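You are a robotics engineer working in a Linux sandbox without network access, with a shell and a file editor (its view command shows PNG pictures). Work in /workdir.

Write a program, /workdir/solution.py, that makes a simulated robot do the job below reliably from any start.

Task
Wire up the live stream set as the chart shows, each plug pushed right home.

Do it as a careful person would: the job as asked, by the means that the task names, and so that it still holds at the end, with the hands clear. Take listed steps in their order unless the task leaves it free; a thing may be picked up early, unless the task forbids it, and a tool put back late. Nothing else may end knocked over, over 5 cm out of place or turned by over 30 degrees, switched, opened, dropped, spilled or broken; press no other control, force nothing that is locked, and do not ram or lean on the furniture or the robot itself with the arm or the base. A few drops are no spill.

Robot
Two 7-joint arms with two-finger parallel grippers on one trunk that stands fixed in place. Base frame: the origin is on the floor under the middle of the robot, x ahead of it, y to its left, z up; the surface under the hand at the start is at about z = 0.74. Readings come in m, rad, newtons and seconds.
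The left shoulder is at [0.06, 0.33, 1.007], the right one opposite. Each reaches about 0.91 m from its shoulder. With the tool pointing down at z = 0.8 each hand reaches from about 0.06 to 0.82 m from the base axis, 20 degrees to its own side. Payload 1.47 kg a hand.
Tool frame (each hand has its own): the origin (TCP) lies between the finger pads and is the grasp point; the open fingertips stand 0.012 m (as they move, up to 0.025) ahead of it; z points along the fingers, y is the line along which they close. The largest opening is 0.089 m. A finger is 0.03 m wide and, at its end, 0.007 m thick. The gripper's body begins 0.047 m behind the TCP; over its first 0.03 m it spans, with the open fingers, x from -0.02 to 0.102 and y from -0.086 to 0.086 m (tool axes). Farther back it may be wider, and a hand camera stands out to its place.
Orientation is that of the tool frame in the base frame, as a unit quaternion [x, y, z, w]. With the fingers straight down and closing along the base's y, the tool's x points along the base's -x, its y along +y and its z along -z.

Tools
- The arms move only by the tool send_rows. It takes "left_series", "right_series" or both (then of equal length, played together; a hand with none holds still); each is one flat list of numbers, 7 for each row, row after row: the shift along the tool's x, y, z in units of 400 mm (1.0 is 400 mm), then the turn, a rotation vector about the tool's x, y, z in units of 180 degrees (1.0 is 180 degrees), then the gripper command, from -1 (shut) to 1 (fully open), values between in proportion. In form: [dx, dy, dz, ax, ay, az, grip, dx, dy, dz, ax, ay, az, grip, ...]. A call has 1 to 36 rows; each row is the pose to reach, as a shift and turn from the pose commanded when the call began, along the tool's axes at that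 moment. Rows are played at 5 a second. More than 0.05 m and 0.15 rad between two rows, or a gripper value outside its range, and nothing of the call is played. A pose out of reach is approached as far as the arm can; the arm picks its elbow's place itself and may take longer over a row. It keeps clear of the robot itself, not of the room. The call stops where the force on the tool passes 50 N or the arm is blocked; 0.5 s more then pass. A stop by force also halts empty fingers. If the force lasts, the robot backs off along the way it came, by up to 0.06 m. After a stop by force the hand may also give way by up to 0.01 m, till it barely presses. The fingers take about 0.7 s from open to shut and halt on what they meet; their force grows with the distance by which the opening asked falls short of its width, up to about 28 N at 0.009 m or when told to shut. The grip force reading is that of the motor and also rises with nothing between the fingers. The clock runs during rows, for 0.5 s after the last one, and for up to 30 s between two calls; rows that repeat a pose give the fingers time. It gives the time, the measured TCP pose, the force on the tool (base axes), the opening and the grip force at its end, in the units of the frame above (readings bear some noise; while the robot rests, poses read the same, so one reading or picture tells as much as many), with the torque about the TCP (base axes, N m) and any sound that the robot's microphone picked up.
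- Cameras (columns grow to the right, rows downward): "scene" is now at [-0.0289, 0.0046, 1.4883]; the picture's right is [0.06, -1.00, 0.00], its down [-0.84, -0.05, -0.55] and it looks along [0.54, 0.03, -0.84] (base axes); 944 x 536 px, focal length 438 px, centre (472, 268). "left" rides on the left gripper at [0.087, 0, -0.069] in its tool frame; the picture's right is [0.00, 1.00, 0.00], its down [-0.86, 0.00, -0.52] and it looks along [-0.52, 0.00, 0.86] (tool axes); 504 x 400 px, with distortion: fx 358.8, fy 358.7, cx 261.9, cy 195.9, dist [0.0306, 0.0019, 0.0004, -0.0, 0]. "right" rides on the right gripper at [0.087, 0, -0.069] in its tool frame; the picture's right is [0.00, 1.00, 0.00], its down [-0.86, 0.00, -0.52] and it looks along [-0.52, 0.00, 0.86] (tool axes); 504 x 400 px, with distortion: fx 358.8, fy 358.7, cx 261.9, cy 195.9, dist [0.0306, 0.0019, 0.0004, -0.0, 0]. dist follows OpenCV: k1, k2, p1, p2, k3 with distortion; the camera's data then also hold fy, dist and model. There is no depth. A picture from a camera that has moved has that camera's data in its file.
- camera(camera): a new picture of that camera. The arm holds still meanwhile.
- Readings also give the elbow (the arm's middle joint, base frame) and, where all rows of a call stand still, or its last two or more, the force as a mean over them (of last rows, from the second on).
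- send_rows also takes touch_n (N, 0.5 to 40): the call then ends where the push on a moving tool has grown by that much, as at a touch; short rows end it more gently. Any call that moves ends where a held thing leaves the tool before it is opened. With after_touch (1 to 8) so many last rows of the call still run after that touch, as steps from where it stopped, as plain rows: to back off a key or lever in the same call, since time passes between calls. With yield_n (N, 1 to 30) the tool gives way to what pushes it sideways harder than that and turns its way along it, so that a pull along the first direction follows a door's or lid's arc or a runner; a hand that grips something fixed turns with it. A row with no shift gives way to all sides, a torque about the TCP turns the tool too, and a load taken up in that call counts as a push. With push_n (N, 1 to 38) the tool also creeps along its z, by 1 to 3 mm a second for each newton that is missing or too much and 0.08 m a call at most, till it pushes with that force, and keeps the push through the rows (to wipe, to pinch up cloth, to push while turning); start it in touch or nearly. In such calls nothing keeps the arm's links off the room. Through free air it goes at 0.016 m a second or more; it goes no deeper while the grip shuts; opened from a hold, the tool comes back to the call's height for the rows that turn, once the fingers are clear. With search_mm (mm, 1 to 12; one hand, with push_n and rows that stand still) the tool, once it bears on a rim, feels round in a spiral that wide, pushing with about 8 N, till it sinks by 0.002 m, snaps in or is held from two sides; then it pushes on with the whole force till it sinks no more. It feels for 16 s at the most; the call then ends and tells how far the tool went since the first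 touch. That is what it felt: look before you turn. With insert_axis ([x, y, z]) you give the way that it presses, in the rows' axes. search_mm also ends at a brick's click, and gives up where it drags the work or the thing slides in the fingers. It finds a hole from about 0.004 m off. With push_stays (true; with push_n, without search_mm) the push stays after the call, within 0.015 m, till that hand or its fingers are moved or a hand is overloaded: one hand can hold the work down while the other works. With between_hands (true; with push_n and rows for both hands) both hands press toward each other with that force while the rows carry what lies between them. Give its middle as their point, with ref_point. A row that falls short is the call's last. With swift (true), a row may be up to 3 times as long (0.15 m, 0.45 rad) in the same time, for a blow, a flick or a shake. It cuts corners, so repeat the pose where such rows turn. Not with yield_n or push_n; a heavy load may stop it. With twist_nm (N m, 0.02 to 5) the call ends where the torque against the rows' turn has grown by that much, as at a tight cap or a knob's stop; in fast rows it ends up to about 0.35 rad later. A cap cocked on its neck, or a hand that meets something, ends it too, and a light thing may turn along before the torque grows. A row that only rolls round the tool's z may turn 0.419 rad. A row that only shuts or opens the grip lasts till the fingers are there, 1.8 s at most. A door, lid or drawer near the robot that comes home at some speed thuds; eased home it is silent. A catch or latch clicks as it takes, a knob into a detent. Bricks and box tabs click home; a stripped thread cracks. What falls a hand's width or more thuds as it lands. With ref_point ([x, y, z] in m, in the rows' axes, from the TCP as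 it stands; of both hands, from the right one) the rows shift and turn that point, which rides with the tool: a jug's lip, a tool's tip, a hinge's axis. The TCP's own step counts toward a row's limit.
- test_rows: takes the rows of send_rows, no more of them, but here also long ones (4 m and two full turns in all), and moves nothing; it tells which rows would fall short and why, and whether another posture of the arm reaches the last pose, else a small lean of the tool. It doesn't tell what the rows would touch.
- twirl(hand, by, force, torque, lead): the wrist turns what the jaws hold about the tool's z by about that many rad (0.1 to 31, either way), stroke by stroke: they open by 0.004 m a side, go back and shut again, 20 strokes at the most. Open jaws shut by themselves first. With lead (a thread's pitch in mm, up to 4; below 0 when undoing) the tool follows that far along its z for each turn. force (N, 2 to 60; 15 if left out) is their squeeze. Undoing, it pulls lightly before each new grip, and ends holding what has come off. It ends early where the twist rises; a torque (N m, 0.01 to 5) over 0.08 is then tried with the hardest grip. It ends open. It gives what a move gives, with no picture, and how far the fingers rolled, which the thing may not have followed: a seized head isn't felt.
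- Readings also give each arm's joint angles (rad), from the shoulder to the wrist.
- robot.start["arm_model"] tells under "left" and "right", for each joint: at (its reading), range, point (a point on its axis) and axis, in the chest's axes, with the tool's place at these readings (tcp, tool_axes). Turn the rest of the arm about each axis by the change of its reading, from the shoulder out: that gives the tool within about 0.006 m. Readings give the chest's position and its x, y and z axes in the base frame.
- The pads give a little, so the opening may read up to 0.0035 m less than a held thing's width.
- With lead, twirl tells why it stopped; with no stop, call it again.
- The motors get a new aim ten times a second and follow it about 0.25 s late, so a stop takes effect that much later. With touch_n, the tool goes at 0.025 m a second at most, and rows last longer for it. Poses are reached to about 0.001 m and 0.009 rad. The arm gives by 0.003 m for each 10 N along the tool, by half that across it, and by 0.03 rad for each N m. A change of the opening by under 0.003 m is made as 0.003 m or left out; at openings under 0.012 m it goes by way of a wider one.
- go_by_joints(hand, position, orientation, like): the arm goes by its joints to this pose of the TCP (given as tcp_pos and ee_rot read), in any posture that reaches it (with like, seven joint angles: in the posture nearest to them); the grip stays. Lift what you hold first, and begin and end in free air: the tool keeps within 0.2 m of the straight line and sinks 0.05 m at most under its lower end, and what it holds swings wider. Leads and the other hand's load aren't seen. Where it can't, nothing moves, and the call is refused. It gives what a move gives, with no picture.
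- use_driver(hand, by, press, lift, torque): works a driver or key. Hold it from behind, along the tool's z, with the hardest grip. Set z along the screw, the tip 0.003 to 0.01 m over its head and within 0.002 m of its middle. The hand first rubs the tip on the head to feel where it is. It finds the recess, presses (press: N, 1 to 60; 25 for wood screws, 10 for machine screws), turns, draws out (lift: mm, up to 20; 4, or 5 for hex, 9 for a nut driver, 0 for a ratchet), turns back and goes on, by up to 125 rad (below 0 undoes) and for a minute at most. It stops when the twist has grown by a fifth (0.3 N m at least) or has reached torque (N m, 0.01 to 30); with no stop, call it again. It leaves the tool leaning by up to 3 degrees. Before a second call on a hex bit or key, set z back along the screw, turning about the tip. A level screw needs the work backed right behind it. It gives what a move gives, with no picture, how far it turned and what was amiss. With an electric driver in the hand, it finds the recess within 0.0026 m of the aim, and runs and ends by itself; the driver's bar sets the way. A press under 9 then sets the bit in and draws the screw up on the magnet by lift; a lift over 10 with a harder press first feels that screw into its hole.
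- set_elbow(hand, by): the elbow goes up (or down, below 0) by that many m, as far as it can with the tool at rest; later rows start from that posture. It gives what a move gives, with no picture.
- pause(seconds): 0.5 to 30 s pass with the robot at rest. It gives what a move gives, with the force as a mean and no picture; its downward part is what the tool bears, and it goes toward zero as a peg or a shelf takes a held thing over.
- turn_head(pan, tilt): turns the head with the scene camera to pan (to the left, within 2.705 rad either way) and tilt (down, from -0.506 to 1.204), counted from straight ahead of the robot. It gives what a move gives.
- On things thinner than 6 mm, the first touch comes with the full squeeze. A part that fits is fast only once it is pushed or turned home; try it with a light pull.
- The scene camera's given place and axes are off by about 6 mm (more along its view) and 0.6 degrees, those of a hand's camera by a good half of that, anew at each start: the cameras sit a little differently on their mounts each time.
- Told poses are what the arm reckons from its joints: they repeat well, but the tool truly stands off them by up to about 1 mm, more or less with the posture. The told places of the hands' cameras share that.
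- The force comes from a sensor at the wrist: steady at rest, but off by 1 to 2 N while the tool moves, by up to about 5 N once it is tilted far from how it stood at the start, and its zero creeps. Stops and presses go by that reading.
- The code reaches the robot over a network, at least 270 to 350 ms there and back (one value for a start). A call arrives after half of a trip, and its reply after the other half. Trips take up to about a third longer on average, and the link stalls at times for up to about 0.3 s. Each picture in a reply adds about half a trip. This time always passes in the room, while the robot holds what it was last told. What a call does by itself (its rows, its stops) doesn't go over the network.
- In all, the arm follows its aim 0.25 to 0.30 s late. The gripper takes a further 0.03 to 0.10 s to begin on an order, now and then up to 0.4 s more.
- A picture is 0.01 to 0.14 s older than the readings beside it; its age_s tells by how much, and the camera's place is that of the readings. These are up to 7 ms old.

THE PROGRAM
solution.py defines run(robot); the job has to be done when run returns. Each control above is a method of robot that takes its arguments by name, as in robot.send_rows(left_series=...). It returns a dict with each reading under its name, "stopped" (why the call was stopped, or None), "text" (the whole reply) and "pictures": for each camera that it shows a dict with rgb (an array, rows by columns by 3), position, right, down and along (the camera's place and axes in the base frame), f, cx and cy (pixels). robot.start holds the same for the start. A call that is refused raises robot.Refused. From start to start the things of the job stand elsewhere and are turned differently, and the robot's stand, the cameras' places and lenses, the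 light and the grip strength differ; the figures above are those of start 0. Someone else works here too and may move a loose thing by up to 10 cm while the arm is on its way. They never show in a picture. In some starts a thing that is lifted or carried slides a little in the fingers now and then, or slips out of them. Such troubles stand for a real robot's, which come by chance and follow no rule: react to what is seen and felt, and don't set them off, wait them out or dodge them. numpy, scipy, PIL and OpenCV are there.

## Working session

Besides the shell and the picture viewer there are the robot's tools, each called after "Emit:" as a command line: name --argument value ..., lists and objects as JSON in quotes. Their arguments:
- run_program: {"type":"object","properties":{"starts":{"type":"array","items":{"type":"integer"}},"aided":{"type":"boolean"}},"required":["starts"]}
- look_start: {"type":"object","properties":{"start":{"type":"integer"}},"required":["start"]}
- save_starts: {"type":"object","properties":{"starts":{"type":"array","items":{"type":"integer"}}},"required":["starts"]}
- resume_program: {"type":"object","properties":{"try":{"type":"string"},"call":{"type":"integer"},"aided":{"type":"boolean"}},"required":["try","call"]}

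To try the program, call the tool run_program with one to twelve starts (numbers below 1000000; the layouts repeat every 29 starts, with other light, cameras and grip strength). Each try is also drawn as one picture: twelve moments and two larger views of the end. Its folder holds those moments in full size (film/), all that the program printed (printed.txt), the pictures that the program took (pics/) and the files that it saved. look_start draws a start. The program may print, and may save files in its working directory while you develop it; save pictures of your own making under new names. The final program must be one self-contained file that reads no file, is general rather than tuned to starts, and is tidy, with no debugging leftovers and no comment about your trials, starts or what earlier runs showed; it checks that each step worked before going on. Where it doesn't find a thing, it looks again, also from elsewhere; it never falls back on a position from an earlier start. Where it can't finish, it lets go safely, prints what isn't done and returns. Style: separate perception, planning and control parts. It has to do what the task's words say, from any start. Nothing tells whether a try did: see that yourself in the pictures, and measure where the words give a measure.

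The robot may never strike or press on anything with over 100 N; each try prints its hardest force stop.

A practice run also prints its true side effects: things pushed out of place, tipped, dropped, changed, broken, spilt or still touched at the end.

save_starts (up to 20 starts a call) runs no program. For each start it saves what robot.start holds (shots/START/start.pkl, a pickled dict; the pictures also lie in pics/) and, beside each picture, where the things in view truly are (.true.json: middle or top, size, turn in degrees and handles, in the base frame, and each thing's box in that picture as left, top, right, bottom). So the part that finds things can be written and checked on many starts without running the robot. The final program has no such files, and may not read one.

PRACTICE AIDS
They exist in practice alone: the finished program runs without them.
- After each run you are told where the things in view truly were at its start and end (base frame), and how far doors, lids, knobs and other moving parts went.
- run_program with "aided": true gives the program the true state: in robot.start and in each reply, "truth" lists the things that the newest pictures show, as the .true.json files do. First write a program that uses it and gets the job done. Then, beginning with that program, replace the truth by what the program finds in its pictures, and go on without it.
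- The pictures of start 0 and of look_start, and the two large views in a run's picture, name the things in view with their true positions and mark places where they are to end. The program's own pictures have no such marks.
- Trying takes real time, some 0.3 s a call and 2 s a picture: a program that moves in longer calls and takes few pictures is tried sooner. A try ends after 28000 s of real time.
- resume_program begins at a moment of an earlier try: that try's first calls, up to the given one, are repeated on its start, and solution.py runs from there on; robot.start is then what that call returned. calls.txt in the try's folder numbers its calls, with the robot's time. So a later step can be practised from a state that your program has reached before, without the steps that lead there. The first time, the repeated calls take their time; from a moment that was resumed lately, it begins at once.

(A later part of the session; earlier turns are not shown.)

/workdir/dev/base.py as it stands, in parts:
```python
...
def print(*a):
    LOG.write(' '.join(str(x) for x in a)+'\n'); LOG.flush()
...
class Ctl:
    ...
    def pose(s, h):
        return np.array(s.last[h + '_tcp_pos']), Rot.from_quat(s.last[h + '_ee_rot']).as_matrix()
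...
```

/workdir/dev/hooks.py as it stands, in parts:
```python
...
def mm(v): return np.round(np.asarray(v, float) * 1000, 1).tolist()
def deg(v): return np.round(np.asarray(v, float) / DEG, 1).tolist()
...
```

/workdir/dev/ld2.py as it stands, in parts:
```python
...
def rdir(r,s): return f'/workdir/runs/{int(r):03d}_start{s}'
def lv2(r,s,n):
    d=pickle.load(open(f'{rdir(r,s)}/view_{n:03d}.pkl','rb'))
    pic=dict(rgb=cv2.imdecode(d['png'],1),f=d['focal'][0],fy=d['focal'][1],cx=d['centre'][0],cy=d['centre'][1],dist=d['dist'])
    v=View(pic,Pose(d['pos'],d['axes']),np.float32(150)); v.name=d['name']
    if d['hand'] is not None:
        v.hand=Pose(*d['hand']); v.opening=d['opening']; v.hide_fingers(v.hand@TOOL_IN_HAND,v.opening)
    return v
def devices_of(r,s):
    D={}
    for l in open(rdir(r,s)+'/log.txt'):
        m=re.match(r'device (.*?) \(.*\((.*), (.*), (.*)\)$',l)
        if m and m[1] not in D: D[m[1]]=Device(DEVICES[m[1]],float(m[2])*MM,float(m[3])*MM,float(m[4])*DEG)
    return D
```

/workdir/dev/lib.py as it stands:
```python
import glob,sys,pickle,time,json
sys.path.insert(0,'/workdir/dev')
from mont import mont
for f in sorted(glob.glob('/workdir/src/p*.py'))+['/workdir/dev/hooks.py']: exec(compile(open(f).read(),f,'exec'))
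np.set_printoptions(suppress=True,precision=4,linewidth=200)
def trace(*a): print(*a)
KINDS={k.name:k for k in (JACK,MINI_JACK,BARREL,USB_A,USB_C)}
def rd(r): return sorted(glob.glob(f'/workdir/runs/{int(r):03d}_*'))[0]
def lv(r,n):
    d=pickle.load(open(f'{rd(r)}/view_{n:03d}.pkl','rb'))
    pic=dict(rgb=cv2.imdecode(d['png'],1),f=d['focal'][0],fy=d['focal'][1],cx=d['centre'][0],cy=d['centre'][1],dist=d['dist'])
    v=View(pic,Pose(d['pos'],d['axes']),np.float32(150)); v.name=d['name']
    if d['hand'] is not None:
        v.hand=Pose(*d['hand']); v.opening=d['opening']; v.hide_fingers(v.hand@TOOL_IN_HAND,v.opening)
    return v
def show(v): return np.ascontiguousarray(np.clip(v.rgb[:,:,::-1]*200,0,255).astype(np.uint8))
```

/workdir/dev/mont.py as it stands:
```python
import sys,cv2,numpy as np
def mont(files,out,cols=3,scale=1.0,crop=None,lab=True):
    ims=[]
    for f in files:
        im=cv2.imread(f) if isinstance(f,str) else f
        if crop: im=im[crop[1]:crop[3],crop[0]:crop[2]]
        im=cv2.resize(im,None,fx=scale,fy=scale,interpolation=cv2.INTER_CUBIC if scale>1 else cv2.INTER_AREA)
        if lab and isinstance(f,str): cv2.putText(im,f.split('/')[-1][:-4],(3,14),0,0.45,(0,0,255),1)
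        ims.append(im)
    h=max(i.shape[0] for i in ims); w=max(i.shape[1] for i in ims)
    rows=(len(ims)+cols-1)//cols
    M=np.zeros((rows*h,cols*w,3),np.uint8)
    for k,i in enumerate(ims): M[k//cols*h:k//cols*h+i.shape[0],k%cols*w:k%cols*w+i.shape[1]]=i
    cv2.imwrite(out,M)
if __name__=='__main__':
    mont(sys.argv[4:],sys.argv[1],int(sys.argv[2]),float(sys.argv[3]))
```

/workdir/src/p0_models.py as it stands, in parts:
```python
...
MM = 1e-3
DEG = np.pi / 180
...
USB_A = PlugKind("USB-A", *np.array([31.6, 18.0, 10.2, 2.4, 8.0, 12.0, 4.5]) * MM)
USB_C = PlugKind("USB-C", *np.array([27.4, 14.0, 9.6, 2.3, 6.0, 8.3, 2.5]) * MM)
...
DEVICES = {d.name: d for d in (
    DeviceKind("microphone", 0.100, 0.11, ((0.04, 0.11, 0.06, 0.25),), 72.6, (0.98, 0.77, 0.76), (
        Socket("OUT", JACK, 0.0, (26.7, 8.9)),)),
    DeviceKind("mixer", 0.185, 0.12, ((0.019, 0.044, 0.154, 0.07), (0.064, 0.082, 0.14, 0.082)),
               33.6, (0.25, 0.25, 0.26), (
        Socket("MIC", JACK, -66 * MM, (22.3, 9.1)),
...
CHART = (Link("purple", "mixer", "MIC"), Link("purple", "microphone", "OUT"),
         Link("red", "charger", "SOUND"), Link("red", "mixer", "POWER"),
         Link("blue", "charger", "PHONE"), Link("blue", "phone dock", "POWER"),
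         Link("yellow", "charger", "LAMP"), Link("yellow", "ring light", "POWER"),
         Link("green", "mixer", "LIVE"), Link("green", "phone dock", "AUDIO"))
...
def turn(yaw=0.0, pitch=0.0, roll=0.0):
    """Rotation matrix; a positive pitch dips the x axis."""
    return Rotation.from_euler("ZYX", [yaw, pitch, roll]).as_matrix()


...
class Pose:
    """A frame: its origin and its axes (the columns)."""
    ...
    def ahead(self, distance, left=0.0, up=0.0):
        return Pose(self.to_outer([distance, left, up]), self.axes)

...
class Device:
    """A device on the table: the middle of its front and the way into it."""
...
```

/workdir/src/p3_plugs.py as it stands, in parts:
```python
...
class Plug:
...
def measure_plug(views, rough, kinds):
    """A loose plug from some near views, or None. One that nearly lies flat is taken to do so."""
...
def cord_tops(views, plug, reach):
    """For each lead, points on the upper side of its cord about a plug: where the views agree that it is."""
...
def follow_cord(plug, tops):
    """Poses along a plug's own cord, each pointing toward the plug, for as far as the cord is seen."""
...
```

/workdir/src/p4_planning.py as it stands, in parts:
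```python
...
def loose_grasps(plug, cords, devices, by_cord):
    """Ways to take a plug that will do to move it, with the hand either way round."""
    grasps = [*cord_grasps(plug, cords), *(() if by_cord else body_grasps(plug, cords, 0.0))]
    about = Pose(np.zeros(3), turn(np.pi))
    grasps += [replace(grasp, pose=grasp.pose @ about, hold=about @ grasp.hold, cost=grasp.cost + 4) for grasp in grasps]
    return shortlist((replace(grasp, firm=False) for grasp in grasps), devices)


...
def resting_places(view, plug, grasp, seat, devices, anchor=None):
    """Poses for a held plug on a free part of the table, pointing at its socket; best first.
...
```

```bash
cd /workdir; sed -n 1,360p src/p5_control.py
```

```text
# =============================================================================
# Control
# =============================================================================

TOOL_IN_HAND = Pose(np.zeros(3), np.diag([-1.0, 1.0, -1.0]))
ROW_UNITS = np.array([0.4] * 3 + [np.pi] * 3)
MAX_ROWS = 36
REST_POSTURE = (-0.1, -0.7, -0.4, 2.55, -0.3, 1.3, -2.2)     # joint angles at the parking place
REACHING_POSTURE = (0.0, 0.4, 0.4, 2.0, -0.15, 1.0, -2.0)    # and with the elbow up and forward
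STEADYING_FORCE = 24.0
HOME_GAP = 0.7 * MM          # a plug that is seen nearer than this is home
LOOSENED_GAP = 2.2 * MM      # one that was felt to be home counts as home up to this
MAX_SETBACKS = 10            # for one plug


class Setback(Exception):
    """A step didn't work out, and the plug has to be taken up anew."""


class Arm:
    """One arm with its gripper and camera."""

    def __init__(self, robot, name):
        self.robot, self.name = robot, name
        self.snapped = False         # whether a plug was heard to snap home
        self.read(robot.start)
        self.aim, self.asked_opening, self.free_force = self.pose, MAX_OPENING, self.force
        self.camera_fix = Pose(np.zeros(3), np.eye(3))
        self.white = None

    @property
    def load(self):
        """The force with which the hand pushes."""
        return self.free_force - self.force

    def listen(self, reply):
        self.snapped |= "snap" in str(reply.get("heard"))

    def read(self, reply):
        axes = Rotation.from_quat(reply[self.name + "_ee_rot"]).as_matrix()
        self.pose = Pose(np.array(reply[self.name + "_tcp_pos"]), axes) @ TOOL_IN_HAND
        self.force = np.array(reply[self.name + "_contact_force"])
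        self.opening = reply[self.name + "_width"]
        self.joints = np.array(reply[self.name + "_joint angles"])
        self.listen(reply)

    def series(self, poses):
        start, grip = self.aim @ TOOL_IN_HAND, 2 * self.asked_opening / MAX_OPENING - 1
        rows = [np.r_[start.change_to(pose @ TOOL_IN_HAND) / ROW_UNITS, grip] for pose in poses]
        return {self.name + "_series": np.concatenate(rows).tolist()}

    def can_reach(self, poses):
        path = interpolate(self.name, [self.aim, *poses], 0.5, 1.5)
        verdict = self.robot.test_rows(**self.series(path))
        trace("      test", self.name, mm(poses[-1].pos), deg(hand_angles(self.name, poses[-1])), verdict["text"][:200])
        return "every row is in reach" in verdict

    def play(self, poses, **options):
        """Send poses as rows. Returns why the arm was stopped, or None."""
        while poses:
            within = [np.linalg.norm(self.aim.change_to(pose)[3:]) < 2.6 for pose in poses[:MAX_ROWS]]
            count = (within + [False]).index(False)
            reply = self.robot.send_rows(**self.series(poses[:count]), **options)
            self.read(reply)
            trace_reply(self, poses[count - 1], reply)
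            if reply["stopped"]:
                self.aim = self.pose
                return reply["stopped"]
            fell_short = "out of reach" in reply["text"]
            self.aim, poses = self.pose if fell_short else poses[count - 1], poses[count:]
        return None

    def move(self, *waypoints, step=0.04, opening=None, settle=1):
        """Go through waypoints in free air. The next move is reckoned from where this one really ends."""
        if opening is not None:
            self.asked_opening = opening
        path = interpolate(self.name, [self.aim, *waypoints], step)
        stopped = self.play(path + path[-1:] * settle)
        if stopped:
            raise Setback(f"the {self.name} hand was stopped: {stopped}")
        self.aim, self.free_force = self.pose, self.force

    def swing_to(self, pose, posture):
        """Go to a pose by the joints, to get there in about this posture. Where that is refused, stay."""
        tool = pose @ TOOL_IN_HAND
        with suppress(self.robot.Refused):
            self.read(self.robot.go_by_joints(hand=self.name, position=tool.pos.tolist(), like=list(posture),
                                              orientation=Rotation.from_matrix(tool.axes).as_quat().tolist()))
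        self.aim = self.pose
        trace("      swung", self.name, mm(self.pose.pos), mm(self.pose.pos - pose.pos), self.joints)

    def mend_posture(self):
        """At the parking place: unwind the shoulder, if it has come round toward where its joints end."""
        if abs(self.joints - REST_POSTURE)[[0, 2]].max() > 0.6:
            self.swing_to(self.aim, REST_POSTURE)

    def feel_through(self, *waypoints, force, step=4 * MM):
        """Go slowly through waypoints, until the hand meets that force. Tells whether it did."""
        return self.play(interpolate(self.name, [self.aim, *waypoints], step), touch_n=force) is not None

    def grip(self, opening):
        self.asked_opening = opening
        self.play([self.aim] * 3)

    def shift_for(self, force):
        """The change of aim that makes the hand push with this force on what it touches."""
        return arm_give(self.name, self.pose.pos) @ (force - self.load)

    def press_down(self, force):
        """Build up a downward force on what the hand touches. Tells whether that bears it."""
        start = self.pose.pos
        for _ in range(10):
            shift = self.shift_for(-1.15 * force * UP)
            shift *= min(6 * MM / np.linalg.norm(shift), 1.0)
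            if self.play(interpolate(self.name, [self.aim, self.aim.shifted(shift)], 2 * MM)):
                return False
            if np.linalg.norm(self.pose.pos - start) > 8 * MM:
                return False
            if -self.load[2] > force:
                break
        return True

    def relax(self):
        """Stop pushing."""
        if np.linalg.norm(self.load) > 3:
            self.play(interpolate(self.name, [self.aim, self.pose], 3 * MM))

    def picture(self):
        reply = self.robot.camera(camera=self.name)
        self.listen(reply)
        return reply["pictures"][self.name]

    def look(self):
        picture = self.picture()
        view = View(picture, told_camera_pose(picture) @ self.camera_fix, self.white)
        view.hide_fingers(self.pose @ TOOL_IN_HAND, self.opening)
        trace_view(self.name, view, self)
        return view

    def calibrate(self):
        """Find how the camera sits on the hand, by looking at the fingers against the table."""
        for x, y in ((0.40, 0.30), (0.43, 0.20), (0.39, 0.38)):
            shots = []
            for opening in (MAX_OPENING, 0.04):
                self.move(level_hand([x, y * SIDE[self.name], 0.83]), opening=opening, settle=4)
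                shots.append((self.picture(), self.opening))
            self.white = table_white(shots[0][0])
            told = (self.pose @ TOOL_IN_HAND).inverse() @ told_camera_pose(shots[-1][0])
            mount = calibrate_mount(shots, told)
            trace("calibrate", self.name, mount and mm(mount.pos - told.pos), self.white)
            if mount is not None:
                self.camera_fix = told.inverse() @ mount
                return


class Job:
    """The wiring job, with what is known of the set so far."""

    def __init__(self, robot):
        self.robot = robot
        self.arms = {name: Arm(robot, name) for name in HANDS}
        self.devices = {}
        self.gaps = {}               # for each plug that is in its socket, how far it is from home
        self.felt_home = set()       # the links whose plugs have snapped in, or have stood the hardest push
        self.setbacks = Counter()
        self.doubts = []             # plugs at which something went wrong
        self.scene_fix = np.zeros(6)
        self.scene = None

    @property
    def obstacles(self):
        return list(self.devices.values())

    def neighbours(self, link):
        return [device for name, device in self.devices.items() if name != link.device]

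    def seat(self, link):
        return self.devices[link.device].seat(link.label)

    def seated(self, link):
        return Plug(link.lead, link.kind, self.seat(link))

    def empty_links(self, lead):
        return [link for link in CHART if link.lead == lead and link not in self.gaps]

    def unfinished(self):
        return [link for link in CHART if link not in self.felt_home and self.gaps.get(link, np.inf) >= HOME_GAP]

    def other(self, arm):
        return next(other for other in self.arms.values() if other is not arm)

    # ---- Getting about

    def park(self, arm):
        goal = parking_pose(arm.name)
        if np.linalg.norm(arm.pose.pos - goal.pos) > 0.02:
            arm.move(*route(arm.name, arm.aim, goal, self.obstacles), opening=MAX_OPENING, settle=0)
            arm.mend_posture()

    def travel(self, arm, goal, *beyond, **options):
        self.park(self.other(arm))
        arm.move(*route(arm.name, arm.aim, goal, self.obstacles), *beyond, **options)

    def let_go(self, arm):
        arm.relax()
        arm.grip(min(max(arm.opening + 0.012, 0.02), MAX_OPENING))
        arm.move(raised(arm.aim), step=0.02, settle=0)

    def withdraw(self, arm):
        """Leave the wiring slowly, and shed a cord that is felt to hang on the fingers."""
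        start = arm.aim
        for twist in (0.0, 0.7, 1.4):
            turned = kept_clear(Pose(start.pos, turn(start.yaw + twist * SIDE[arm.name])), self.obstacles)
            arm.move(turned, opening=MAX_OPENING, settle=4)
            if not arm.feel_through(turned.shifted([min(0.36 - turned.pos[0], 0.0), 0.0, 0.15]), force=4, step=0.02):
                return
            arm.move(turned, opening=0.04)

    # ---- Looking round

    def look_from(self, arm, pose):
        self.travel(arm, pose, opening=MAX_OPENING)
        return arm.look()

    def look_at_scene(self):
        for arm in self.arms.values():
            self.park(arm)
        picture = self.robot.camera(camera="scene")["pictures"]["scene"]
        self.scene = View(picture, told_camera_pose(picture).nudged(self.scene_fix), table_white(picture))
        trace_view("scene", self.scene, None)

    def overviews(self):
        """Views of the table: first the head's of all of it, then the hands' piece by piece."""
        yield self.scene
        for y in (0.40, 0.14, -0.14, -0.40):
            yield self.look_from(self.arms[hand_for((0.0, y))], level_hand([0.40, y, 0.97]))

    def measure(self, rough):
        """Take a near look at a device. Tells whether it was found."""
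        middle = rough.front_point(0.0, 0.0)
        for distance, left in ((0.06, 0.0), (0.08, 0.04), (0.08, -0.04)):
            pose = front_look_pose(middle, rough.yaw / 2, distance, self.obstacles).ahead(0.0, left, 0.01)
            device = measure_device(self.look_from(self.arms[hand_for(middle)], pose), rough, 0.04)
            trace("device", rough.kind.name, dev(rough), dev(device))
            if device is not None:
                self.devices[device.kind.name] = device
                return True
        return False

    def survey(self, names):
        """Find these devices, wherever they stand now."""
        missing = set(names)
        for view in self.overviews():
            rough = {name: device for name, device in find_devices(view).items() if name in missing}
            self.devices.update(rough)
            missing -= {name for name, device in rough.items() if self.measure(device)}
            if view is self.scene and len(rough) == len(DEVICES) and not missing:
                self.scene_fix += scene_correction(view, rough, self.devices)
                trace("scene fix", mm(self.scene_fix[:3]), deg(self.scene_fix[3:]))
            if not missing:
                return
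        raise Setback("not found: " + ", ".join(sorted(missing)))

    def look_round(self):
        """Take a new picture of the whole table, and find again any device that has been moved."""
        before = self.scene
        self.look_at_scene()
        moved = [name for name, device in self.devices.items() if has_moved(before, self.scene, device)]
        if moved:
            self.survey(moved)

    # ---- Choosing a plug

    def loose_plugs(self, view, lead):
        """The plugs of a lead that a view shows outside the sockets, by the link that each is to make."""
        links = self.empty_links(lead)
        matches = find_plugs(view, lead, {link.kind for link in links}, (0.50, 0.0), (0.26, 0.66), 2 * MM)
        matches.sort(key=lambda match: 0.1 * self.doubt(match[1]) - match[0])
        trace("  loose", lead, [(round(score, 2), plug.kind.name, mm(plug.middle[:2]), deg(plug.pose.yaw)) for score, plug in matches[:len(links) + 1]])
        return pair_up(links, [plug for score, plug in matches if score > 0.55], self.devices)

    def doubt(self, plug):
        return sum(other.lead == plug.lead and np.linalg.norm(other.middle - plug.middle) < 0.02
                   for other in self.doubts)

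    def reluctance(self, link, loose, view):
        """Why not to take a plug next: it has given trouble, it is hemmed in, or its cord would hinder others."""
        mate = link.mate
        buried = burying(self.seated(link), loose.get(mate, self.seated(mate)), loose.values())
        out_of_turn = 0.0 if mate in self.gaps else 0.5 if CHART.index(link) < CHART.index(mate) else 1.2
        hemmed_in = min(crowding(view, loose[link]) / 0.04, 1.0)
        errands = [(plug, self.seat(other)) for other, plug in loose.items()]
        fence = fencing(self.seated(link), self.seated(mate), errands) * (5.0 if mate in self.gaps else 1.0)
        trace("  rank", link, "buried %.2f" % buried, "hemmed %.2f" % hemmed_in, "fence", fence)
        trouble = 3 * (self.setbacks[link] // 2)
        return trouble + 4 * hemmed_in + 2 * buried + fence + out_of_turn + 0.02 * CHART.index(link)

    def choose_plug(self, links):
        """The loose plug to go on with, and its link."""
        self.look_round()
        for view in self.overviews():
            for device in self.obstacles:
                view.hide_device(device, 4 * MM)
            for link, gap in self.gaps.items():
                view.hide(self.seated(link).at(self.seat(link).ahead(-gap)).corners(4 * MM))
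            loose = {link: plug for lead in sorted({link.lead for link in links})
                     for link, plug in self.loose_plugs(view, lead) if link in links}
            if loose:
                link = min(loose, key=lambda link: self.reluctance(link, loose, view))
                return link, loose[link]
        raise Setback("no loose plug is in sight")

    # ---- Picking it up

    def look_about(self, arm, place, offsets):
        return [self.look_from(arm, plug_look_pose(place, offset, self.obstacles)) for offset in offsets]

    def examine(self, arm, rough):
        """Look at a plug from three sides. Returns the views, the plug, and whether they agree on how it lies."""
        kinds = {link.kind for link in self.empty_links(rough.lead)}
        views = self.look_about(arm, rough.middle, PLUG_LOOKS[:1])
        near = [plug for _, plug in find_plugs(views[0], rough.lead, kinds, rough.middle, (0.02, 0.02), 1 * MM)
                if np.linalg.norm(plug.middle - rough.middle) < 0.03]
        if not near:
            raise Setback("the plug isn't where it was seen")
        views += self.look_about(arm, near[0].middle, PLUG_LOOKS[1:])
        plug = measure_plug(views, near[0], kinds)
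        trace("  examined", plug and (plug.kind.name, mm(plug.middle), deg(plug.pose.yaw), "rough off", mm(rough.middle - plug.middle)))
        return views, plug or near[0], plug is not None

    def arms_for(self, link):
        """Both arms, the better for this socket first. A flat plug's hand has to leave the other room on the device."""
        outward = 0.0 if link.kind.is_round else -2 * DEVICES[link.device].socket(link.label).offset
        first = self.arms[hand_for(self.seat(link).ahead(0.0, outward).pos)]
        return first, self.other(first)

    def plan_firm_grasp(self, link, plug, cords):
        """An arm and a grasp with which a plug can be taken and pushed home, or None."""
        seat = self.seat(link)
        for lean in LEANS:
            for grasp, arm in product(firm_grasps(plug, cords, self.obstacles, lean), self.arms_for(link)):
                if arm.can_reach([raised(grasp.pose), grasp.pose, raised(grasp.hand_at(seat)),
                                  *map(grasp.hand_at, rocked_poses(link.kind, seat))]):
                    return arm, grasp
        return None

    def plan_laying_out(self, link, plug, cords, unclear):
        """An arm, a grasp and a place with which a plug can be moved to where it is easier to take, or None.

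        If it is unclear how the plug lies, it is taken by its cord and set down aslant, to fall on a broad side.
        """
        anchor = self.seated(link.mate) if link.mate in self.gaps else None
        slant = 35 * DEG if unclear and not link.kind.is_round else 0.0
        for grasp in loose_grasps(plug, cords, self.obstacles, by_cord=unclear):
            places = resting_places(self.scene, plug, grasp, self.seat(link), self.obstacles, anchor)
            for place, arm in product(places[:9:4], self.arms_for(link)):
                place = place.rolled(-slant * SIDE[arm.name])
                goal = over_table(grasp.hand_at(place))
                if clearance(goal, 0.03, self.obstacles) > 5 * MM and arm.can_reach([grasp.pose, goal]):
                    return arm, grasp, place
```

```bash
cd /workdir; sed -n 361,720p src/p5_control.py
```

```text
        return None

    def close_on(self, arm, grasp):
        self.travel(arm, grasp.pose.ahead(0.0, 0.0, 0.025), opening=grasp.opening, settle=2)
        if np.linalg.norm(grasp.pose.to_inner(arm.pose.pos)[:2]) > 5 * MM:
            raise Setback("the hand doesn't get there")
        arm.feel_through(grasp.pose, force=6)
        if arm.pose.pos[2] - grasp.pose.pos[2] > 2 * MM:
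            raise Setback("the fingers came down on something")
        arm.grip(0.0)
        trace("  width", mm(arm.opening), "z", mm(arm.pose.pos[2] - grasp.pose.pos[2]))
        if arm.opening < 1 * MM:
            raise Setback("the fingers shut on nothing")

    def pick_up(self, arm, plug, grasp):
        """Take a plug firmly. Returns the grasp as it has turned out."""
        self.close_on(arm, grasp)
        if abs(arm.opening - plug.kind.width) > 1 * MM:
            raise Setback("the fingers didn't shut on the plug alone")
        expected = (arm.pose @ grasp.hold).shifted(UP * (grasp.pose.pos[2] - arm.pose.pos[2]))
        held = measure_held(arm.look(), plug.at(expected), 0.3)
        if held is None:
            raise Setback("the plug isn't seen between the fingers")
        return replace(grasp, hold=arm.pose.inverse() @ held.pose)

    def put_down(self, arm, grasp, place):
        goal = over_table(grasp.hand_at(place))
        self.travel(arm, goal.shifted(0.015 * UP), step=0.025)
        arm.feel_through(goal, force=4)
        self.let_go(arm)

    def lay_out(self, arm, link, plug, views, unclear):
        """Move a plug that can't be taken firmly as it lies: by its body if that is free, else by its cord."""
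        cords = cord_tops(views, plug, 0.06)
        plan = self.plan_laying_out(link, plug, cords, unclear)
        if plan is None or not plan[1].free:
            views = views + self.look_about(arm, plug.pose.to_outer([-0.12, 0.0, 0.0]), PLUG_LOOKS)
            cords = cord_tops(views, plug, 0.2)
            plan = self.plan_laying_out(link, plug, cords, unclear)
        if plan is None:
            raise Setback("no hand can take the plug")
        arm, grasp, place = plan
        trace_grasp(link, arm, plug, grasp, place, cords)
        self.close_on(arm, grasp)
        self.put_down(arm, grasp, place)

    # ---- Plugging it in

    def sight_socket(self, arm, link, grasp):
        """Carry the plug to its socket, and measure the device from beside it, where the fingers hide little."""
        for left in (0.05, -0.05, 0.07):
            before = self.seat(link).ahead(-link.kind.pin_length - 0.02, left * SIDE[arm.name])
            self.travel(arm, kept_clear(raised(grasp.hand_at(before)), self.obstacles), step=0.03)
            view, known = arm.look(), self.devices[link.device]
            device = measure_device(view, known, 0.11)
            trace("  sight", dev(known), dev(device))
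            if device is not None:
                self.devices[link.device] = device
                if np.hypot(device.x - known.x, device.y - known.y) < 0.015:
                    return view
        raise Setback("the socket isn't where it was seen")

    def check_hold(self, arm, link, grasp, view):
        expected = self.seated(link).at(arm.pose @ grasp.hold)
        held = measure_held(view, expected, 2.0)
        if held is None or abs(arm.opening - link.kind.width) > 1 * MM:
            raise Setback("the plug has slipped")
        slid, tipped = np.linalg.norm(held.middle - expected.middle), expected.pose.change_to(held.pose)[4]
        if slid > 3 * MM or abs(tipped) > 7 * DEG:
            raise Setback("the plug has slid in the fingers")

    def felt_gap(self, arm, link, grasp):
        return -self.seat(link).to_inner((arm.pose @ grasp.hold).pos)[0]

    def watch_gap(self, arm, link, grasp, reference):
        """Look how far the held plug is from home. The reference is a view and the device as it stood in it."""
        view, (earlier, device) = arm.look(), reference
        leftward = device.seat(link.label).to_inner((arm.pose @ grasp.hold).pos)[1]
        creep = front_creep(earlier, view, device, link.label, leftward)
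        if creep is not None:
            device = replace(device, x=device.x + creep[0], y=device.y + creep[1])
        else:
            device, _ = refine_front(view, self.devices[link.device], (4 * MM, 2.5 * MM), 1 * DEG)
        self.devices[link.device] = device or self.devices[link.device]
        felt = self.felt_gap(arm, link, grasp)
        seen = measure_gap(view, self.seated(link), felt, 0.2)
        trace("  watch creep", creep is not None and mm(creep[:2]), dev(device), "felt", mm(felt), "seen", seen and mm(seen), "snap", arm.snapped)
        return felt if seen is None else seen

    def push(self, arm, link, grasp, effort, force, advance, swings):
        bearing = effort.bearing * (0.75 if link.kind.is_round else 1.0)      # a round plug rolls up the pads
        load = arm.shift_for(force * self.seat(link).axes[:, 0] - bearing * UP)
        poses = stroke(link.kind, arm.aim @ grasp.hold, load, advance, swings, effort.rocking)
        if arm.play([grasp.hand_at(pose) for pose in poses]):
            raise Setback("the push was stopped")

    def work_in(self, arm, link, grasp, reference, effort, gap):
        """Rock and push the held plug on till it snaps home or sticks, or something gives way. Returns the gap left."""
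        start, height, level = self.seat(link).pos, arm.pose.pos[2], 0
        progress = 4 * MM if link.kind.is_round and effort is GENTLE else 1 * MM
        for _ in range(10):
            advance = np.clip(progress, 0.0, max(gap, 0.0)) + 0.8 * MM
            self.push(arm, link, grasp, effort, effort.forces[level], advance, 3)
            if arm.snapped:
                self.push(arm, link, grasp, effort, min(np.linalg.norm(arm.load), effort.forces[0]), 0.8 * MM, 1)
            before, gap = gap, self.watch_gap(arm, link, grasp, reference)
            progress = before - gap
            level += progress < 0.5 * MM
            gave_way = np.linalg.norm(self.seat(link).pos - start) > effort.creep or arm.pose.pos[2] < height - 3 * MM
            if arm.snapped or level == len(effort.forces) or gave_way or gap < -2.5 * MM:
                break
        if arm.snapped or (effort is STEADIED and level == len(effort.forces) and gap < 1.5 * MM):
            self.felt_home.add(link)
        return gap

    def steadying_plans(self, arm, link, grasp, gap):
        """How far to roll the held plug away from the other hand, and the way on which that can get onto the device."""
        helper, device = self.other(arm), self.devices[link.device]
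        for roll in np.array((0.45, 0.25, 0.0) if link.kind.is_round else (0.0,)) * SIDE[helper.name]:
            home = self.seat(link).rolled(roll)
            pushed = (home.ahead(-gap), *rocked_poses(link.kind, home, STEADIED.rocking))
            poses = [grasp.hand_at(pose) for pose in pushed]
            room = min(clearance(pose, link.kind.width, self.neighbours(link)) for pose in poses)
            if (roll == 0 or room > 5 * MM) and arm.can_reach(poses):
                taken = np.vstack([pose.to_outer(hand_points(link.kind.width)) for pose in poses])
                ways = steadying_ways(helper.name, helper.aim, device, link.label, self.obstacles, taken)
                for way in islice(ways, 20):
                    if helper.can_reach([*interpolate(helper.name, way, 0.08, 0.25), way[-1].shifted(-0.015 * UP)]):
                        trace_hold(link, helper, device, roll, way[-1], taken)
                        yield roll, way

    def roll_plug(self, arm, grasp, angle):
        if angle:
            plug = arm.aim @ grasp.hold
            arm.play([grasp.hand_at(plug.rolled(part)) for part in np.linspace(0.0, angle, 6)])

    def steady(self, helper, way):
        """Set a hand's shut fingers on a device and press it onto the table. Tells whether that worked."""
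        _, ready, beside, hover, pose = way
        helper.move(ready, opening=0.0, settle=2)
        touched = helper.feel_through(beside, hover, force=8, step=0.02)
        if touched or np.linalg.norm(helper.pose.pos - hover.pos) > 4 * MM:
            return False
        helper.free_force = helper.force
        helper.feel_through(pose.shifted(-8 * MM * UP), force=4)
        trace("  steady touch", mm(helper.pose.pos - pose.pos))
        return abs(helper.pose.pos[2] - pose.pos[2]) < 6 * MM and helper.press_down(STEADYING_FORCE)

    def leave_device(self, helper, way):
        """Go back along a way, from the place on it that the hand is nearest to."""
        helper.relax()
        nearest = min(range(len(way) - 1), key=lambda index: np.linalg.norm(way[index].pos - helper.pose.pos))
        helper.move(way[nearest], step=0.01, settle=0)
        if nearest:
            helper.move(*way[nearest - 1::-1], step=0.03, settle=0)

    def work_steadied(self, arm, link, grasp, gap):
        """Push the held plug on while the other hand holds its device. Returns the gap left, or None if it can't."""
        helper = self.other(arm)
        helper.swing_to(waiting_pose(helper.name, self.devices[link.device], self.obstacles), REACHING_POSTURE)
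        for roll, way in islice(self.steadying_plans(arm, link, grasp, gap), 3):
            self.roll_plug(arm, grasp, roll)
            try:
                if self.steady(helper, way):
                    return self.work_in(arm, link, grasp, (arm.look(), self.devices[link.device]), STEADIED, gap)
            finally:
                arm.relax()
                self.leave_device(helper, way)
                self.roll_plug(arm, grasp, -roll)
        return None

    def work_home(self, arm, link, grasp, earlier):
        """Push the held plug home, if need be while the other hand holds its device. Returns the gap that is left."""
        reference = earlier, self.devices[link.device]
        gap = self.work_in(arm, link, grasp, reference, GENTLE, self.felt_gap(arm, link, grasp))
        if link in self.felt_home or not has_entered(link.kind, gap):
            return gap
        trace("  DOWN")
        gap = self.work_in(arm, link, grasp, reference, BEARING_DOWN, gap)
        if link in self.felt_home:
            return gap
        arm.relax()
        grasp = replace(grasp, hold=arm.pose.inverse() @ self.seat(link).ahead(-gap))
        left = self.work_steadied(arm, link, grasp, gap)
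        self.park(self.other(arm))
        return self.work_in(arm, link, grasp, reference, UNSTEADIED, gap) if left is None else left

    def plug_in(self, arm, link, grasp):
        kind, sighted = link.kind, None
        for offset in AIM_OFFSETS:
            way = []
            if sighted is None or np.linalg.norm(self.seat(link).pos - sighted) > 2 * MM:
                self.check_hold(arm, link, grasp, self.sight_socket(arm, link, grasp))
                sighted = self.seat(link).pos
                way.append(raised(grasp.hand_at(self.seat(link).ahead(-kind.pin_length - 13 * MM))))
            far, near, close, home = (grasp.hand_at(self.seat(link).ahead(-gap, *offset))
                                      for gap in (*(kind.pin_length + np.array([13, 6, 3]) * MM), 0.0))
            arm.move(*way, far, near, step=0.02, settle=2)
            view = arm.look()
            self.check_hold(arm, link, grasp, view)
            arm.snapped = False
            arm.feel_through(close, home, force=6)
            if abs(arm.opening - kind.width) > 1.5 * MM:
                raise Setback("the plug has slipped")
            gap = self.felt_gap(arm, link, grasp)
            trace("  touch", mm(offset), "depth", mm(kind.pin_length - gap), "at", mm(self.seat(link).to_inner((arm.pose @ grasp.hold).pos)))
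            if has_entered(kind, gap) or kind is USB_C:
                gap = self.work_home(arm, link, grasp, view)
            if link in self.felt_home or stays_in(kind, gap):
                self.gaps[link] = 0.0 if link in self.felt_home else max(gap, HOME_GAP)
                self.let_go(arm)
                return
            arm.move(far, step=5 * MM, settle=0)
        raise Setback("the plug doesn't find the socket")

    def lay_aside(self, arm, link, grasp):
        """Put a plug that is still in the fingers back on the table."""
        if arm.opening > 6 * MM:
            arm.move(arm.aim.shifted(-0.015 * heading(arm.aim.yaw)), step=5 * MM, settle=0)
            places = resting_places(self.scene, self.seated(link), grasp, self.seat(link), self.obstacles)
            self.put_down(arm, grasp, places[0] if places else grasp.pose @ grasp.hold)

    def connect(self, link, rough):
        """Take a loose plug to its socket."""
        looker = self.arms[hand_for(self.seat(link).pos + rough.middle)]
        views, plug, measured = self.examine(looker, rough)
        if plug.kind is not link.kind:
            link = next(other for other in self.empty_links(link.lead) if other.kind is plug.kind)
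        cords, unclear = cord_tops(views, plug, 0.06), not measured or self.doubt(rough) % 3 == 2
        plan = None if unclear else self.plan_firm_grasp(link, plug, cords)
        if plan is None:
            self.lay_out(looker, link, plug, views, unclear)
            raise Setback("the plug had to be laid out first")
        arm, grasp = plan
        trace_grasp(link, arm, plug, grasp, None, cords)
        grasp = self.pick_up(arm, plug, grasp)
        try:
            self.plug_in(arm, link, grasp)
        except Setback:
            self.lay_aside(arm, link, grasp)
            raise

    # ---- Checking

    def inspect(self, link):
        """Look how far a plug is in its socket, and note it."""
        for distance, left in ((0.03, 0.0), (0.04, 0.04), (0.04, -0.04)):
            seat = self.seat(link)
            pose = front_look_pose(seat.ahead(0.0, left).pos, seat.yaw, distance, self.obstacles)
            view = self.look_from(self.arms[hand_for(seat.pos)], pose)
            device = measure_device(view, self.devices[link.device], 0.03)
            trace("inspect", link, dev(self.devices[link.device]), dev(device))
            if device is None:
                continue
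            self.devices[link.device] = device
            gaps = (measure_gap(view, self.seated(link), expected, 0.38)
                    for expected in (self.gaps[link], *np.arange(0.0, link.kind.pin_length, 4 * MM)))
            gap = next((gap for gap in gaps if gap is not None), None)
            if gap is not None:
                self.gaps[link] = max(gap, 0.0)
                if gap > LOOSENED_GAP:
                    self.felt_home.discard(link)
                return
        if device is None:
            raise Setback("the socket can't be seen")
        del self.gaps[link]
        self.felt_home.discard(link)

    def press_again(self, link):
        """Grip a plug that is partly in its socket, and work it home."""
        self.inspect(link)
        if self.gaps.get(link, 0.0) < HOME_GAP:
            return
        arm, plug = self.arms_for(link)[0], self.seat(link).ahead(-self.gaps[link])
        for lean in LEANS:
            grasp = socket_grasp(link.kind, plug, lean)
            if arm.can_reach([grasp.hand_at(pose) for pose in rocked_poses(link.kind, self.seat(link))]):
                break
        self.close_on(arm, grasp)
        arm.snapped = False
        self.gaps[link] = max(self.work_home(arm, link, grasp, arm.look()), HOME_GAP)
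        self.let_go(arm)

    # ---- The whole job

    def attempt(self, links, action, *arguments):
        """Do a step for some links and return its result. After a setback, count it and free the hands."""
        try:
            return action(*arguments)
        except (Setback, self.robot.Refused) as setback:
            trace("SETBACK", [str(link) for link in links], setback)
            self.setbacks.update(links)
            self.free_hands()
        return None

    def free_hands(self):
        for arm in self.arms.values():
            if arm.pose.pos[2] < TRAVEL_Z - 5 * MM or arm.asked_opening == 0.0:
                self.let_go(arm)
            if arm.asked_opening < MAX_OPENING:
                self.withdraw(arm)

    def step(self, links):
        """Bring one of these links nearer to being made."""
        started = [link for link in links if link in self.gaps]
        if started:
            self.setbacks[started[0]] += 3
            self.attempt([], self.press_again, started[0])
            return
        choice = self.attempt(links, self.choose_plug, links)
        if choice is not None:
            link, plug = choice
            trace("NEXT", link)
            self.attempt([link], self.connect, link, plug)
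            self.doubts.append(plug)

    def prepare(self):
        self.robot.turn_head(pan=0.0, tilt=0.9)
        for arm in self.arms.values():
            arm.move(level_hand([0.38, 0.30 * SIDE[arm.name], 0.98]), settle=0)
        for arm in self.arms.values():
            arm.calibrate()
        self.look_at_scene()
        self.survey(DEVICES)

    def stand_clear(self):
        self.free_hands()
        for arm in self.arms.values():
            self.park(arm)

    def do(self):
        self.prepare()
        checked = False
        while True:
            links = [link for link in self.unfinished() if self.setbacks[link] < MAX_SETBACKS]
            if links:
                self.step(links)
                checked = False
            elif checked:
                return
            else:
                self.attempt([], self.look_round)
                for link in sorted(self.gaps, key=lambda link: -self.seat(link).pos[1]):
                    self.attempt([link], self.inspect, link)
                checked = True


def run(robot):
    job = Job(robot)
    for stage in (job.do, job.stand_clear):
        try:
            stage()
        except (Setback, robot.Refused) as trouble:
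            print("Stopped:", trouble)
    for link in job.unfinished():
        print("Not done:", link)
```

```bash
cd /workdir; cat dev/ld2.py; echo ------; cat dev/hooks.py; echo ------; cat dev/vv.py; echo -----; cat dev/t21.py; ls runs | tail -30
```

```text
from lib import *
import re
def rdir(r,s): return f'/workdir/runs/{int(r):03d}_start{s}'
def lv2(r,s,n):
    d=pickle.load(open(f'{rdir(r,s)}/view_{n:03d}.pkl','rb'))
    pic=dict(rgb=cv2.imdecode(d['png'],1),f=d['focal'][0],fy=d['focal'][1],cx=d['centre'][0],cy=d['centre'][1],dist=d['dist'])
    v=View(pic,Pose(d['pos'],d['axes']),np.float32(150)); v.name=d['name']
    if d['hand'] is not None:
        v.hand=Pose(*d['hand']); v.opening=d['opening']; v.hide_fingers(v.hand@TOOL_IN_HAND,v.opening)
    return v
def devices_of(r,s):
    D={}
    for l in open(rdir(r,s)+'/log.txt'):
        m=re.match(r'device (.*?) \(.*\((.*), (.*), (.*)\)$',l)
        if m and m[1] not in D: D[m[1]]=Device(DEVICES[m[1]],float(m[2])*MM,float(m[3])*MM,float(m[4])*DEG)
    return D
------


# ---- dev hooks
import pickle as _pickle, time as _time
np.set_printoptions(suppress=True, linewidth=200)
_LOG = {'f': None, 'n': 0, 't': 0.0, 'truth': None}
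def mm(v): return np.round(np.asarray(v, float) * 1000, 1).tolist()
def deg(v): return np.round(np.asarray(v, float) / DEG, 1).tolist()
def dev(d): return None if d is None else (mm(d.x), mm(d.y), deg(d.yaw))
def trace(*a):
    if _LOG['f'] is None: _LOG['f'] = open('log.txt', 'w')
    _LOG['f'].write(' '.join(str(x) for x in a) + '\n'); _LOG['f'].flush()
def trace_reply(arm, goal, reply):
    _LOG['t'] = reply['time']
    extra = [(k, v) for k, v in reply.items() if not k.startswith(('left', 'right', 'chest', 'head', 'text', 'pict', 'time', 'truth', 'stops')) and v is not None]
    extra += [(k, v) for k, v in reply.items() if 'reach' in k]
    e = goal.change_to(arm.pose)
    trace('      .', arm.name[0], reply['time'], mm(arm.pose.pos), deg(hand_angles(arm.name, arm.pose)), 'err', mm(e[:3]), deg(np.linalg.norm(e[3:])), 'F', np.round(arm.force @ arm.pose.axes, 1).tolist(), 'w', mm(arm.opening), 'J', np.round(reply[arm.name + '_joint angles'], 1).tolist(), str(extra)[:230] if extra else '')
def trace_view(name, view, arm):
    _LOG['n'] += 1
    trace('      view', _LOG['n'], name)
    rgb = np.clip(view.rgb * 150, 0, 255).round().astype(np.uint8)
    _pickle.dump(dict(name=name, png=cv2.imencode('.png', rgb)[1], pos=view.pose.pos, axes=view.pose.axes, focal=view.focal, centre=view.centre, dist=view.distortion,
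                      hand=arm and (arm.pose.pos, arm.pose.axes), opening=arm and arm.opening), open('view_%03d.pkl' % _LOG['n'], 'wb'))
def trace_grasp(link, arm, plug, grasp, place, cords):
    trace('  grasp', link, arm.name, 'firm' if grasp.firm else 'LOOSE' if grasp.free else 'BLOCKED', 'cost %.1f' % grasp.cost, 'open', mm(grasp.opening), 'angles', deg(hand_angles(arm.name, grasp.pose)), 'hold', mm(grasp.hold.pos), 'place', place and mm(place.pos))
    _pickle.dump(dict(lead=plug.lead, kind=plug.kind.name, plug=(plug.pose.pos, plug.pose.axes), hand=(grasp.pose.pos, grasp.pose.axes), opening=grasp.opening, cords=np.vstack(list(cords.values()))), open('grasp_%03d.pkl' % _LOG['n'], 'wb'))
def trace_hold(link, helper, device, roll, pose, taken):
    hp = pose.to_outer(hand_points(0.0)); f = hp[hand_points(0.0)[:, 2] < 0]
    trace('  hold', link, helper.name, 'roll', round(roll, 2), 'spot', mm(device.frame.to_inner(f[f[:, 2].argmin()])[:2]), 'z', np.round(pose.axes[:, 2], 2), 'cam', np.round(-pose.axes[:, 0], 2), 'room', mm(KDTree(taken).query(hp)[0].min()))
------
from ld2 import *
r=sys.argv[1]; ims=[]
for n in sys.argv[2:]:
    v=lv2(r,*map(int,n.split(":"))); im=show(v); im=np.ascontiguousarray(im[130:410,220:724] if v.name=='scene' else im[::-1,::-1]); cv2.putText(im,n,(5,20),0,0.7,(0,0,255),2); ims.append(im)
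mont(ims,'../v/b.png',min(3,len(ims)),1.0)
-----
from ld2 import *
from itertools import islice
DD={s:devices_of(17,s) for s in (0,3,7)}
DD.update({s:devices_of(21,s) for s in (30,33,34,37,13,16)})
def first_hand(link,D):
    outward = 0.0 if link.kind.is_round else -2 * DEVICES[link.device].socket(link.label).offset
    return hand_for(D[link.device].seat(link.label).ahead(0.0, outward).pos)
for i in map(int,sys.argv[1:]):
    link=CHART[i]; print(link)
    for s,D in DD.items():
        d=D[link.device]; seat=d.seat(link.label); ph=first_hand(link,D); hh='left' if ph=='right' else 'right'
        g=socket_grasp(link.kind,seat,0); t=time.time()
        home=seat.rolled(0.45*SIDE[hh]*link.kind.is_round)
        taken=np.vstack([g.hand_at(p).to_outer(hand_points(link.kind.width)) for p in (home.ahead(-0.003),*rocked_poses(link.kind,home,0.5))])
        st=waiting_pose(hh,d,list(D.values()))
        P=[w[-1] for w in islice(steadying_ways(hh,st,d,link.label,list(D.values()),taken),6)]; out=[]
        for p in P[:2]:
            hp=p.to_outer(hand_points(0.0)); f=hp[hand_points(0.0)[:,2]<0]
            out.append((np.round(mm(d.frame.to_inner(f[f[:,2].argmin()])[:2])).astype(int).tolist(),'lean',round(np.degrees(np.arccos(p.axes[2,2]))),'camz',round(float(-p.axes[2,0]),1),'room',round(1000*KDTree(taken).query(hp)[0].min()),'spare',round(1000*spare_reach(hh,p))))
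        print('  ',s,hh,len(P),'%.1fs'%(time.time()-t),'wait',mm(st.pos[:2]),round(1000*KDTree(taken).query(st.to_outer(hand_points(0.089)))[0].min()),*[' '.join(map(str,o))+' |' for o in out],flush=True)
019_start0
020_start1
020_start4
020_start5
020_start8
021_start10
021_start13
021_start16
021_start18
021_start30
021_start33
021_start34
021_start37
022_start1
022_start13
022_start16
022_start5
023_start32
023_start33
023_start43
023_start45
023_start50
023_start53
023_start54
023_start57
023_start59
023_start63
024_start53
024_start57
024_start63
```

```bash
cd /workdir; cat dev/lib.py | head -60; grep -n -v '^      \.' runs/023_start32/log.txt | grep -v 'test \|changed\|rank\|creep' | sed -n '/view 105/,/view 125/p' | cut -c1-220 | head -90
```

```text
import glob,sys,pickle,time,json
sys.path.insert(0,'/workdir/dev')
from mont import mont
for f in sorted(glob.glob('/workdir/src/p*.py'))+['/workdir/dev/hooks.py']: exec(compile(open(f).read(),f,'exec'))
np.set_printoptions(suppress=True,precision=4,linewidth=200)
def trace(*a): print(*a)
KINDS={k.name:k for k in (JACK,MINI_JACK,BARREL,USB_A,USB_C)}
def rd(r): return sorted(glob.glob(f'/workdir/runs/{int(r):03d}_*'))[0]
def lv(r,n):
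    d=pickle.load(open(f'{rd(r)}/view_{n:03d}.pkl','rb'))
    pic=dict(rgb=cv2.imdecode(d['png'],1),f=d['focal'][0],fy=d['focal'][1],cx=d['centre'][0],cy=d['centre'][1],dist=d['dist'])
    v=View(pic,Pose(d['pos'],d['axes']),np.float32(150)); v.name=d['name']
    if d['hand'] is not None:
        v.hand=Pose(*d['hand']); v.opening=d['opening']; v.hide_fingers(v.hand@TOOL_IN_HAND,v.opening)
    return v
def show(v): return np.ascontiguousarray(np.clip(v.rgb[:,:,::-1]*200,0,255).astype(np.uint8))
684:      view 105 right
686:  gap fit 0.43 [3.1, -1.6, -0.0] [0.1, -0.2, -1.3]
697:      swung right [300.3, -499.7, 980.0] [-0.1, 0.1, 0.0] [-0.051 -0.709 -0.464  2.546 -0.305  1.264 -2.321]
698:      view 106 scene
705:      view 107 right
706:device phone dock (675.2, -230.9, 0.0) (676.8, -232.4, 3.4)
708:      view 108 right
709:device ring light (612.4, -347.8, -30.0) (610.8, -352.5, -31.8)
710:  loose red [(0.75, 'USB-A', [598.0, -48.0], 33.1)]
712:NEXT red lead to charger SOUND
714:      view 109 right
716:      view 110 right
718:      view 111 right
719:  measure USB-A 0.65 [0.1, 0.0, -0.0] [-3.2, 1.1, -0.3]
720:  examined USB-A [595.4, -50.1, 745.1] 36.8 rough off [2.6, 2.1, -0.0]
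724:      view 112 right
726:      view 113 right
728:      view 114 right
731:  grasp red lead to charger SOUND right BLOCKED cost 53.9 open 13.7 angles [-0.4, 0.0, 0.0] hold [136.8, 66.4, -20.4] place [549.8, -24.3, 745.1]
734:SETBACK ['red lead to charger SOUND'] the fingers came down on something
740:      view 115 scene
746:  loose red [(0.75, 'USB-A', [598.0, -48.0], 32.4)]
748:NEXT red lead to charger SOUND
750:      view 116 right
752:      view 117 right
754:      view 118 right
755:  measure USB-A 0.66 [0.1, 0.0, -0.0] [-3.4, 1.3, -0.3]
756:  examined USB-A [595.9, -49.9, 745.1] 36.3 rough off [2.1, 1.9, -0.0]
760:      view 119 right
762:      view 120 right
764:      view 121 right
767:  grasp red lead to charger SOUND right BLOCKED cost 76.7 open 24.7 angles [36.3, 0.0, 0.0] hold [38.0, 0.0, -24.7] place [549.8, -24.3, 745.1]
770:SETBACK ['red lead to charger SOUND'] the fingers came down on something
777:      swung right [299.2, -499.6, 980.7] [-0.1, 0.1, 0.5] [-0.054 -0.714 -0.463  2.548 -0.305  1.267 -2.323]
778:      view 122 scene
784:  loose red [(0.75, 'USB-A', [598.0, -48.0], 32.7)]
786:NEXT red lead to charger SOUND
788:      view 123 right
790:      view 124 right
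792:      view 125 right
```

```bash
cd /workdir/dev; cat > t30.py <<'EOF'
from ld2 import *
def last_devices(r,s,upto):
    D=devices_of(r,s)
    for l in open(rdir(r,s)+'/log.txt'):
        if l.startswith('      view %d '%upto): break
        m=re.match(r'device (.*?) \(.*\((.*), (.*), (.*)\)$',l)
        if m: D[m[1]]=Device(DEVICES[m[1]],float(m[2])*MM,float(m[3])*MM,float(m[4])*DEG)
    return D
if __name__=='__main__':
    r,s=23,32
    D=last_devices(r,s,109); obst=list(D.values())
    V=[lv2(r,s,n) for n in range(109,115)]
    rough=Plug('red',USB_A,Pose(np.array([.598,-.048,.745]),turn(33*DEG)).ahead(USB_A.length/2))
    plug=measure_plug(V[:3],rough,{USB_A})
    scene=lv2(r,s,106)
    link=CHART[2]
    seat=D[link.device].seat(link.label)
    anchor=Plug('red',USB_C,D['mixer'].seat('POWER'))
    for views,reach in ((V[:3],0.06),(V,0.2)):
        t=time.time(); cords=cord_tops(views,plug,reach); print('cords',time.time()-t)
        print([mm(p.pos[:2]) for p in follow_cord(plug,cords['red'])])
        G=loose_grasps(plug,cords,obst,False); print('t',time.time()-t)
        for g in G[:6]:
            P=resting_places(scene,plug,g,seat,obst,anchor)
            print(g.free,round(g.cost,1),mm(g.pose.pos),deg(g.pose.yaw),mm(g.hold.pos),len(P),P and mm(P[0].pos))
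        print('t',time.time()-t)
EOF
python3 t30.py; python3 vv.py 23 32:109 32:110 32:111 32:112 32:113 32:114
```

```text
  measure USB-A 0.65 [0.0, 0.0, 0.0] [-3.1, 1.0, -0.3]
cords 0.06638717651367188
[[567.1, -71.7], [559.0, -76.3], [551.6, -80.4], [545.3, -84.7], [539.3, -87.8]]
t 0.1255197525024414
t 0.12553834915161133
cords 1.7885944843292236
[[566.6, -71.5], [558.4, -76.5], [550.4, -80.6], [542.8, -84.2], [535.5, -88.4], [528.2, -93.2], [519.9, -97.3], [512.3, -100.3], [505.4, -103.8], [487.1, -109.2], [478.9, -108.9], [470.3, -107.6], [461.9, -105.3], [454.6, -101.7], [448.2, -96.8], [442.2, -90.7], [437.8, -84.1], [435.2, -76.7], [434.0, -68.7], [434.4, -60.4]]
t 1.905400037765503
True 34.5 [434.4, -60.4, 765.5] -81.3 [222.6, 0.0, -19.9] 0 []
True 38.5 [434.4, -60.4, 765.5] 98.7 [-222.6, 0.0, -19.9] 0 []
False 28.5 [461.9, -105.3, 765.5] -7.8 [165.7, 0.0, -19.9] 20 [547.6, -23.6, 745.1]
False 31.2 [448.2, -96.8, 765.5] -27.2 [181.9, 0.0, -19.9] 5 [567.6, -24.3, 745.1]
False 31.3 [454.6, -101.7, 765.5] -17.1 [173.8, 0.0, -19.9] 13 [547.6, -23.6, 745.1]
False 32.5 [461.9, -105.3, 765.5] 172.2 [-165.7, 0.0, -19.9] 20 [547.6, -23.6, 745.1]
t 2.0477511882781982
```

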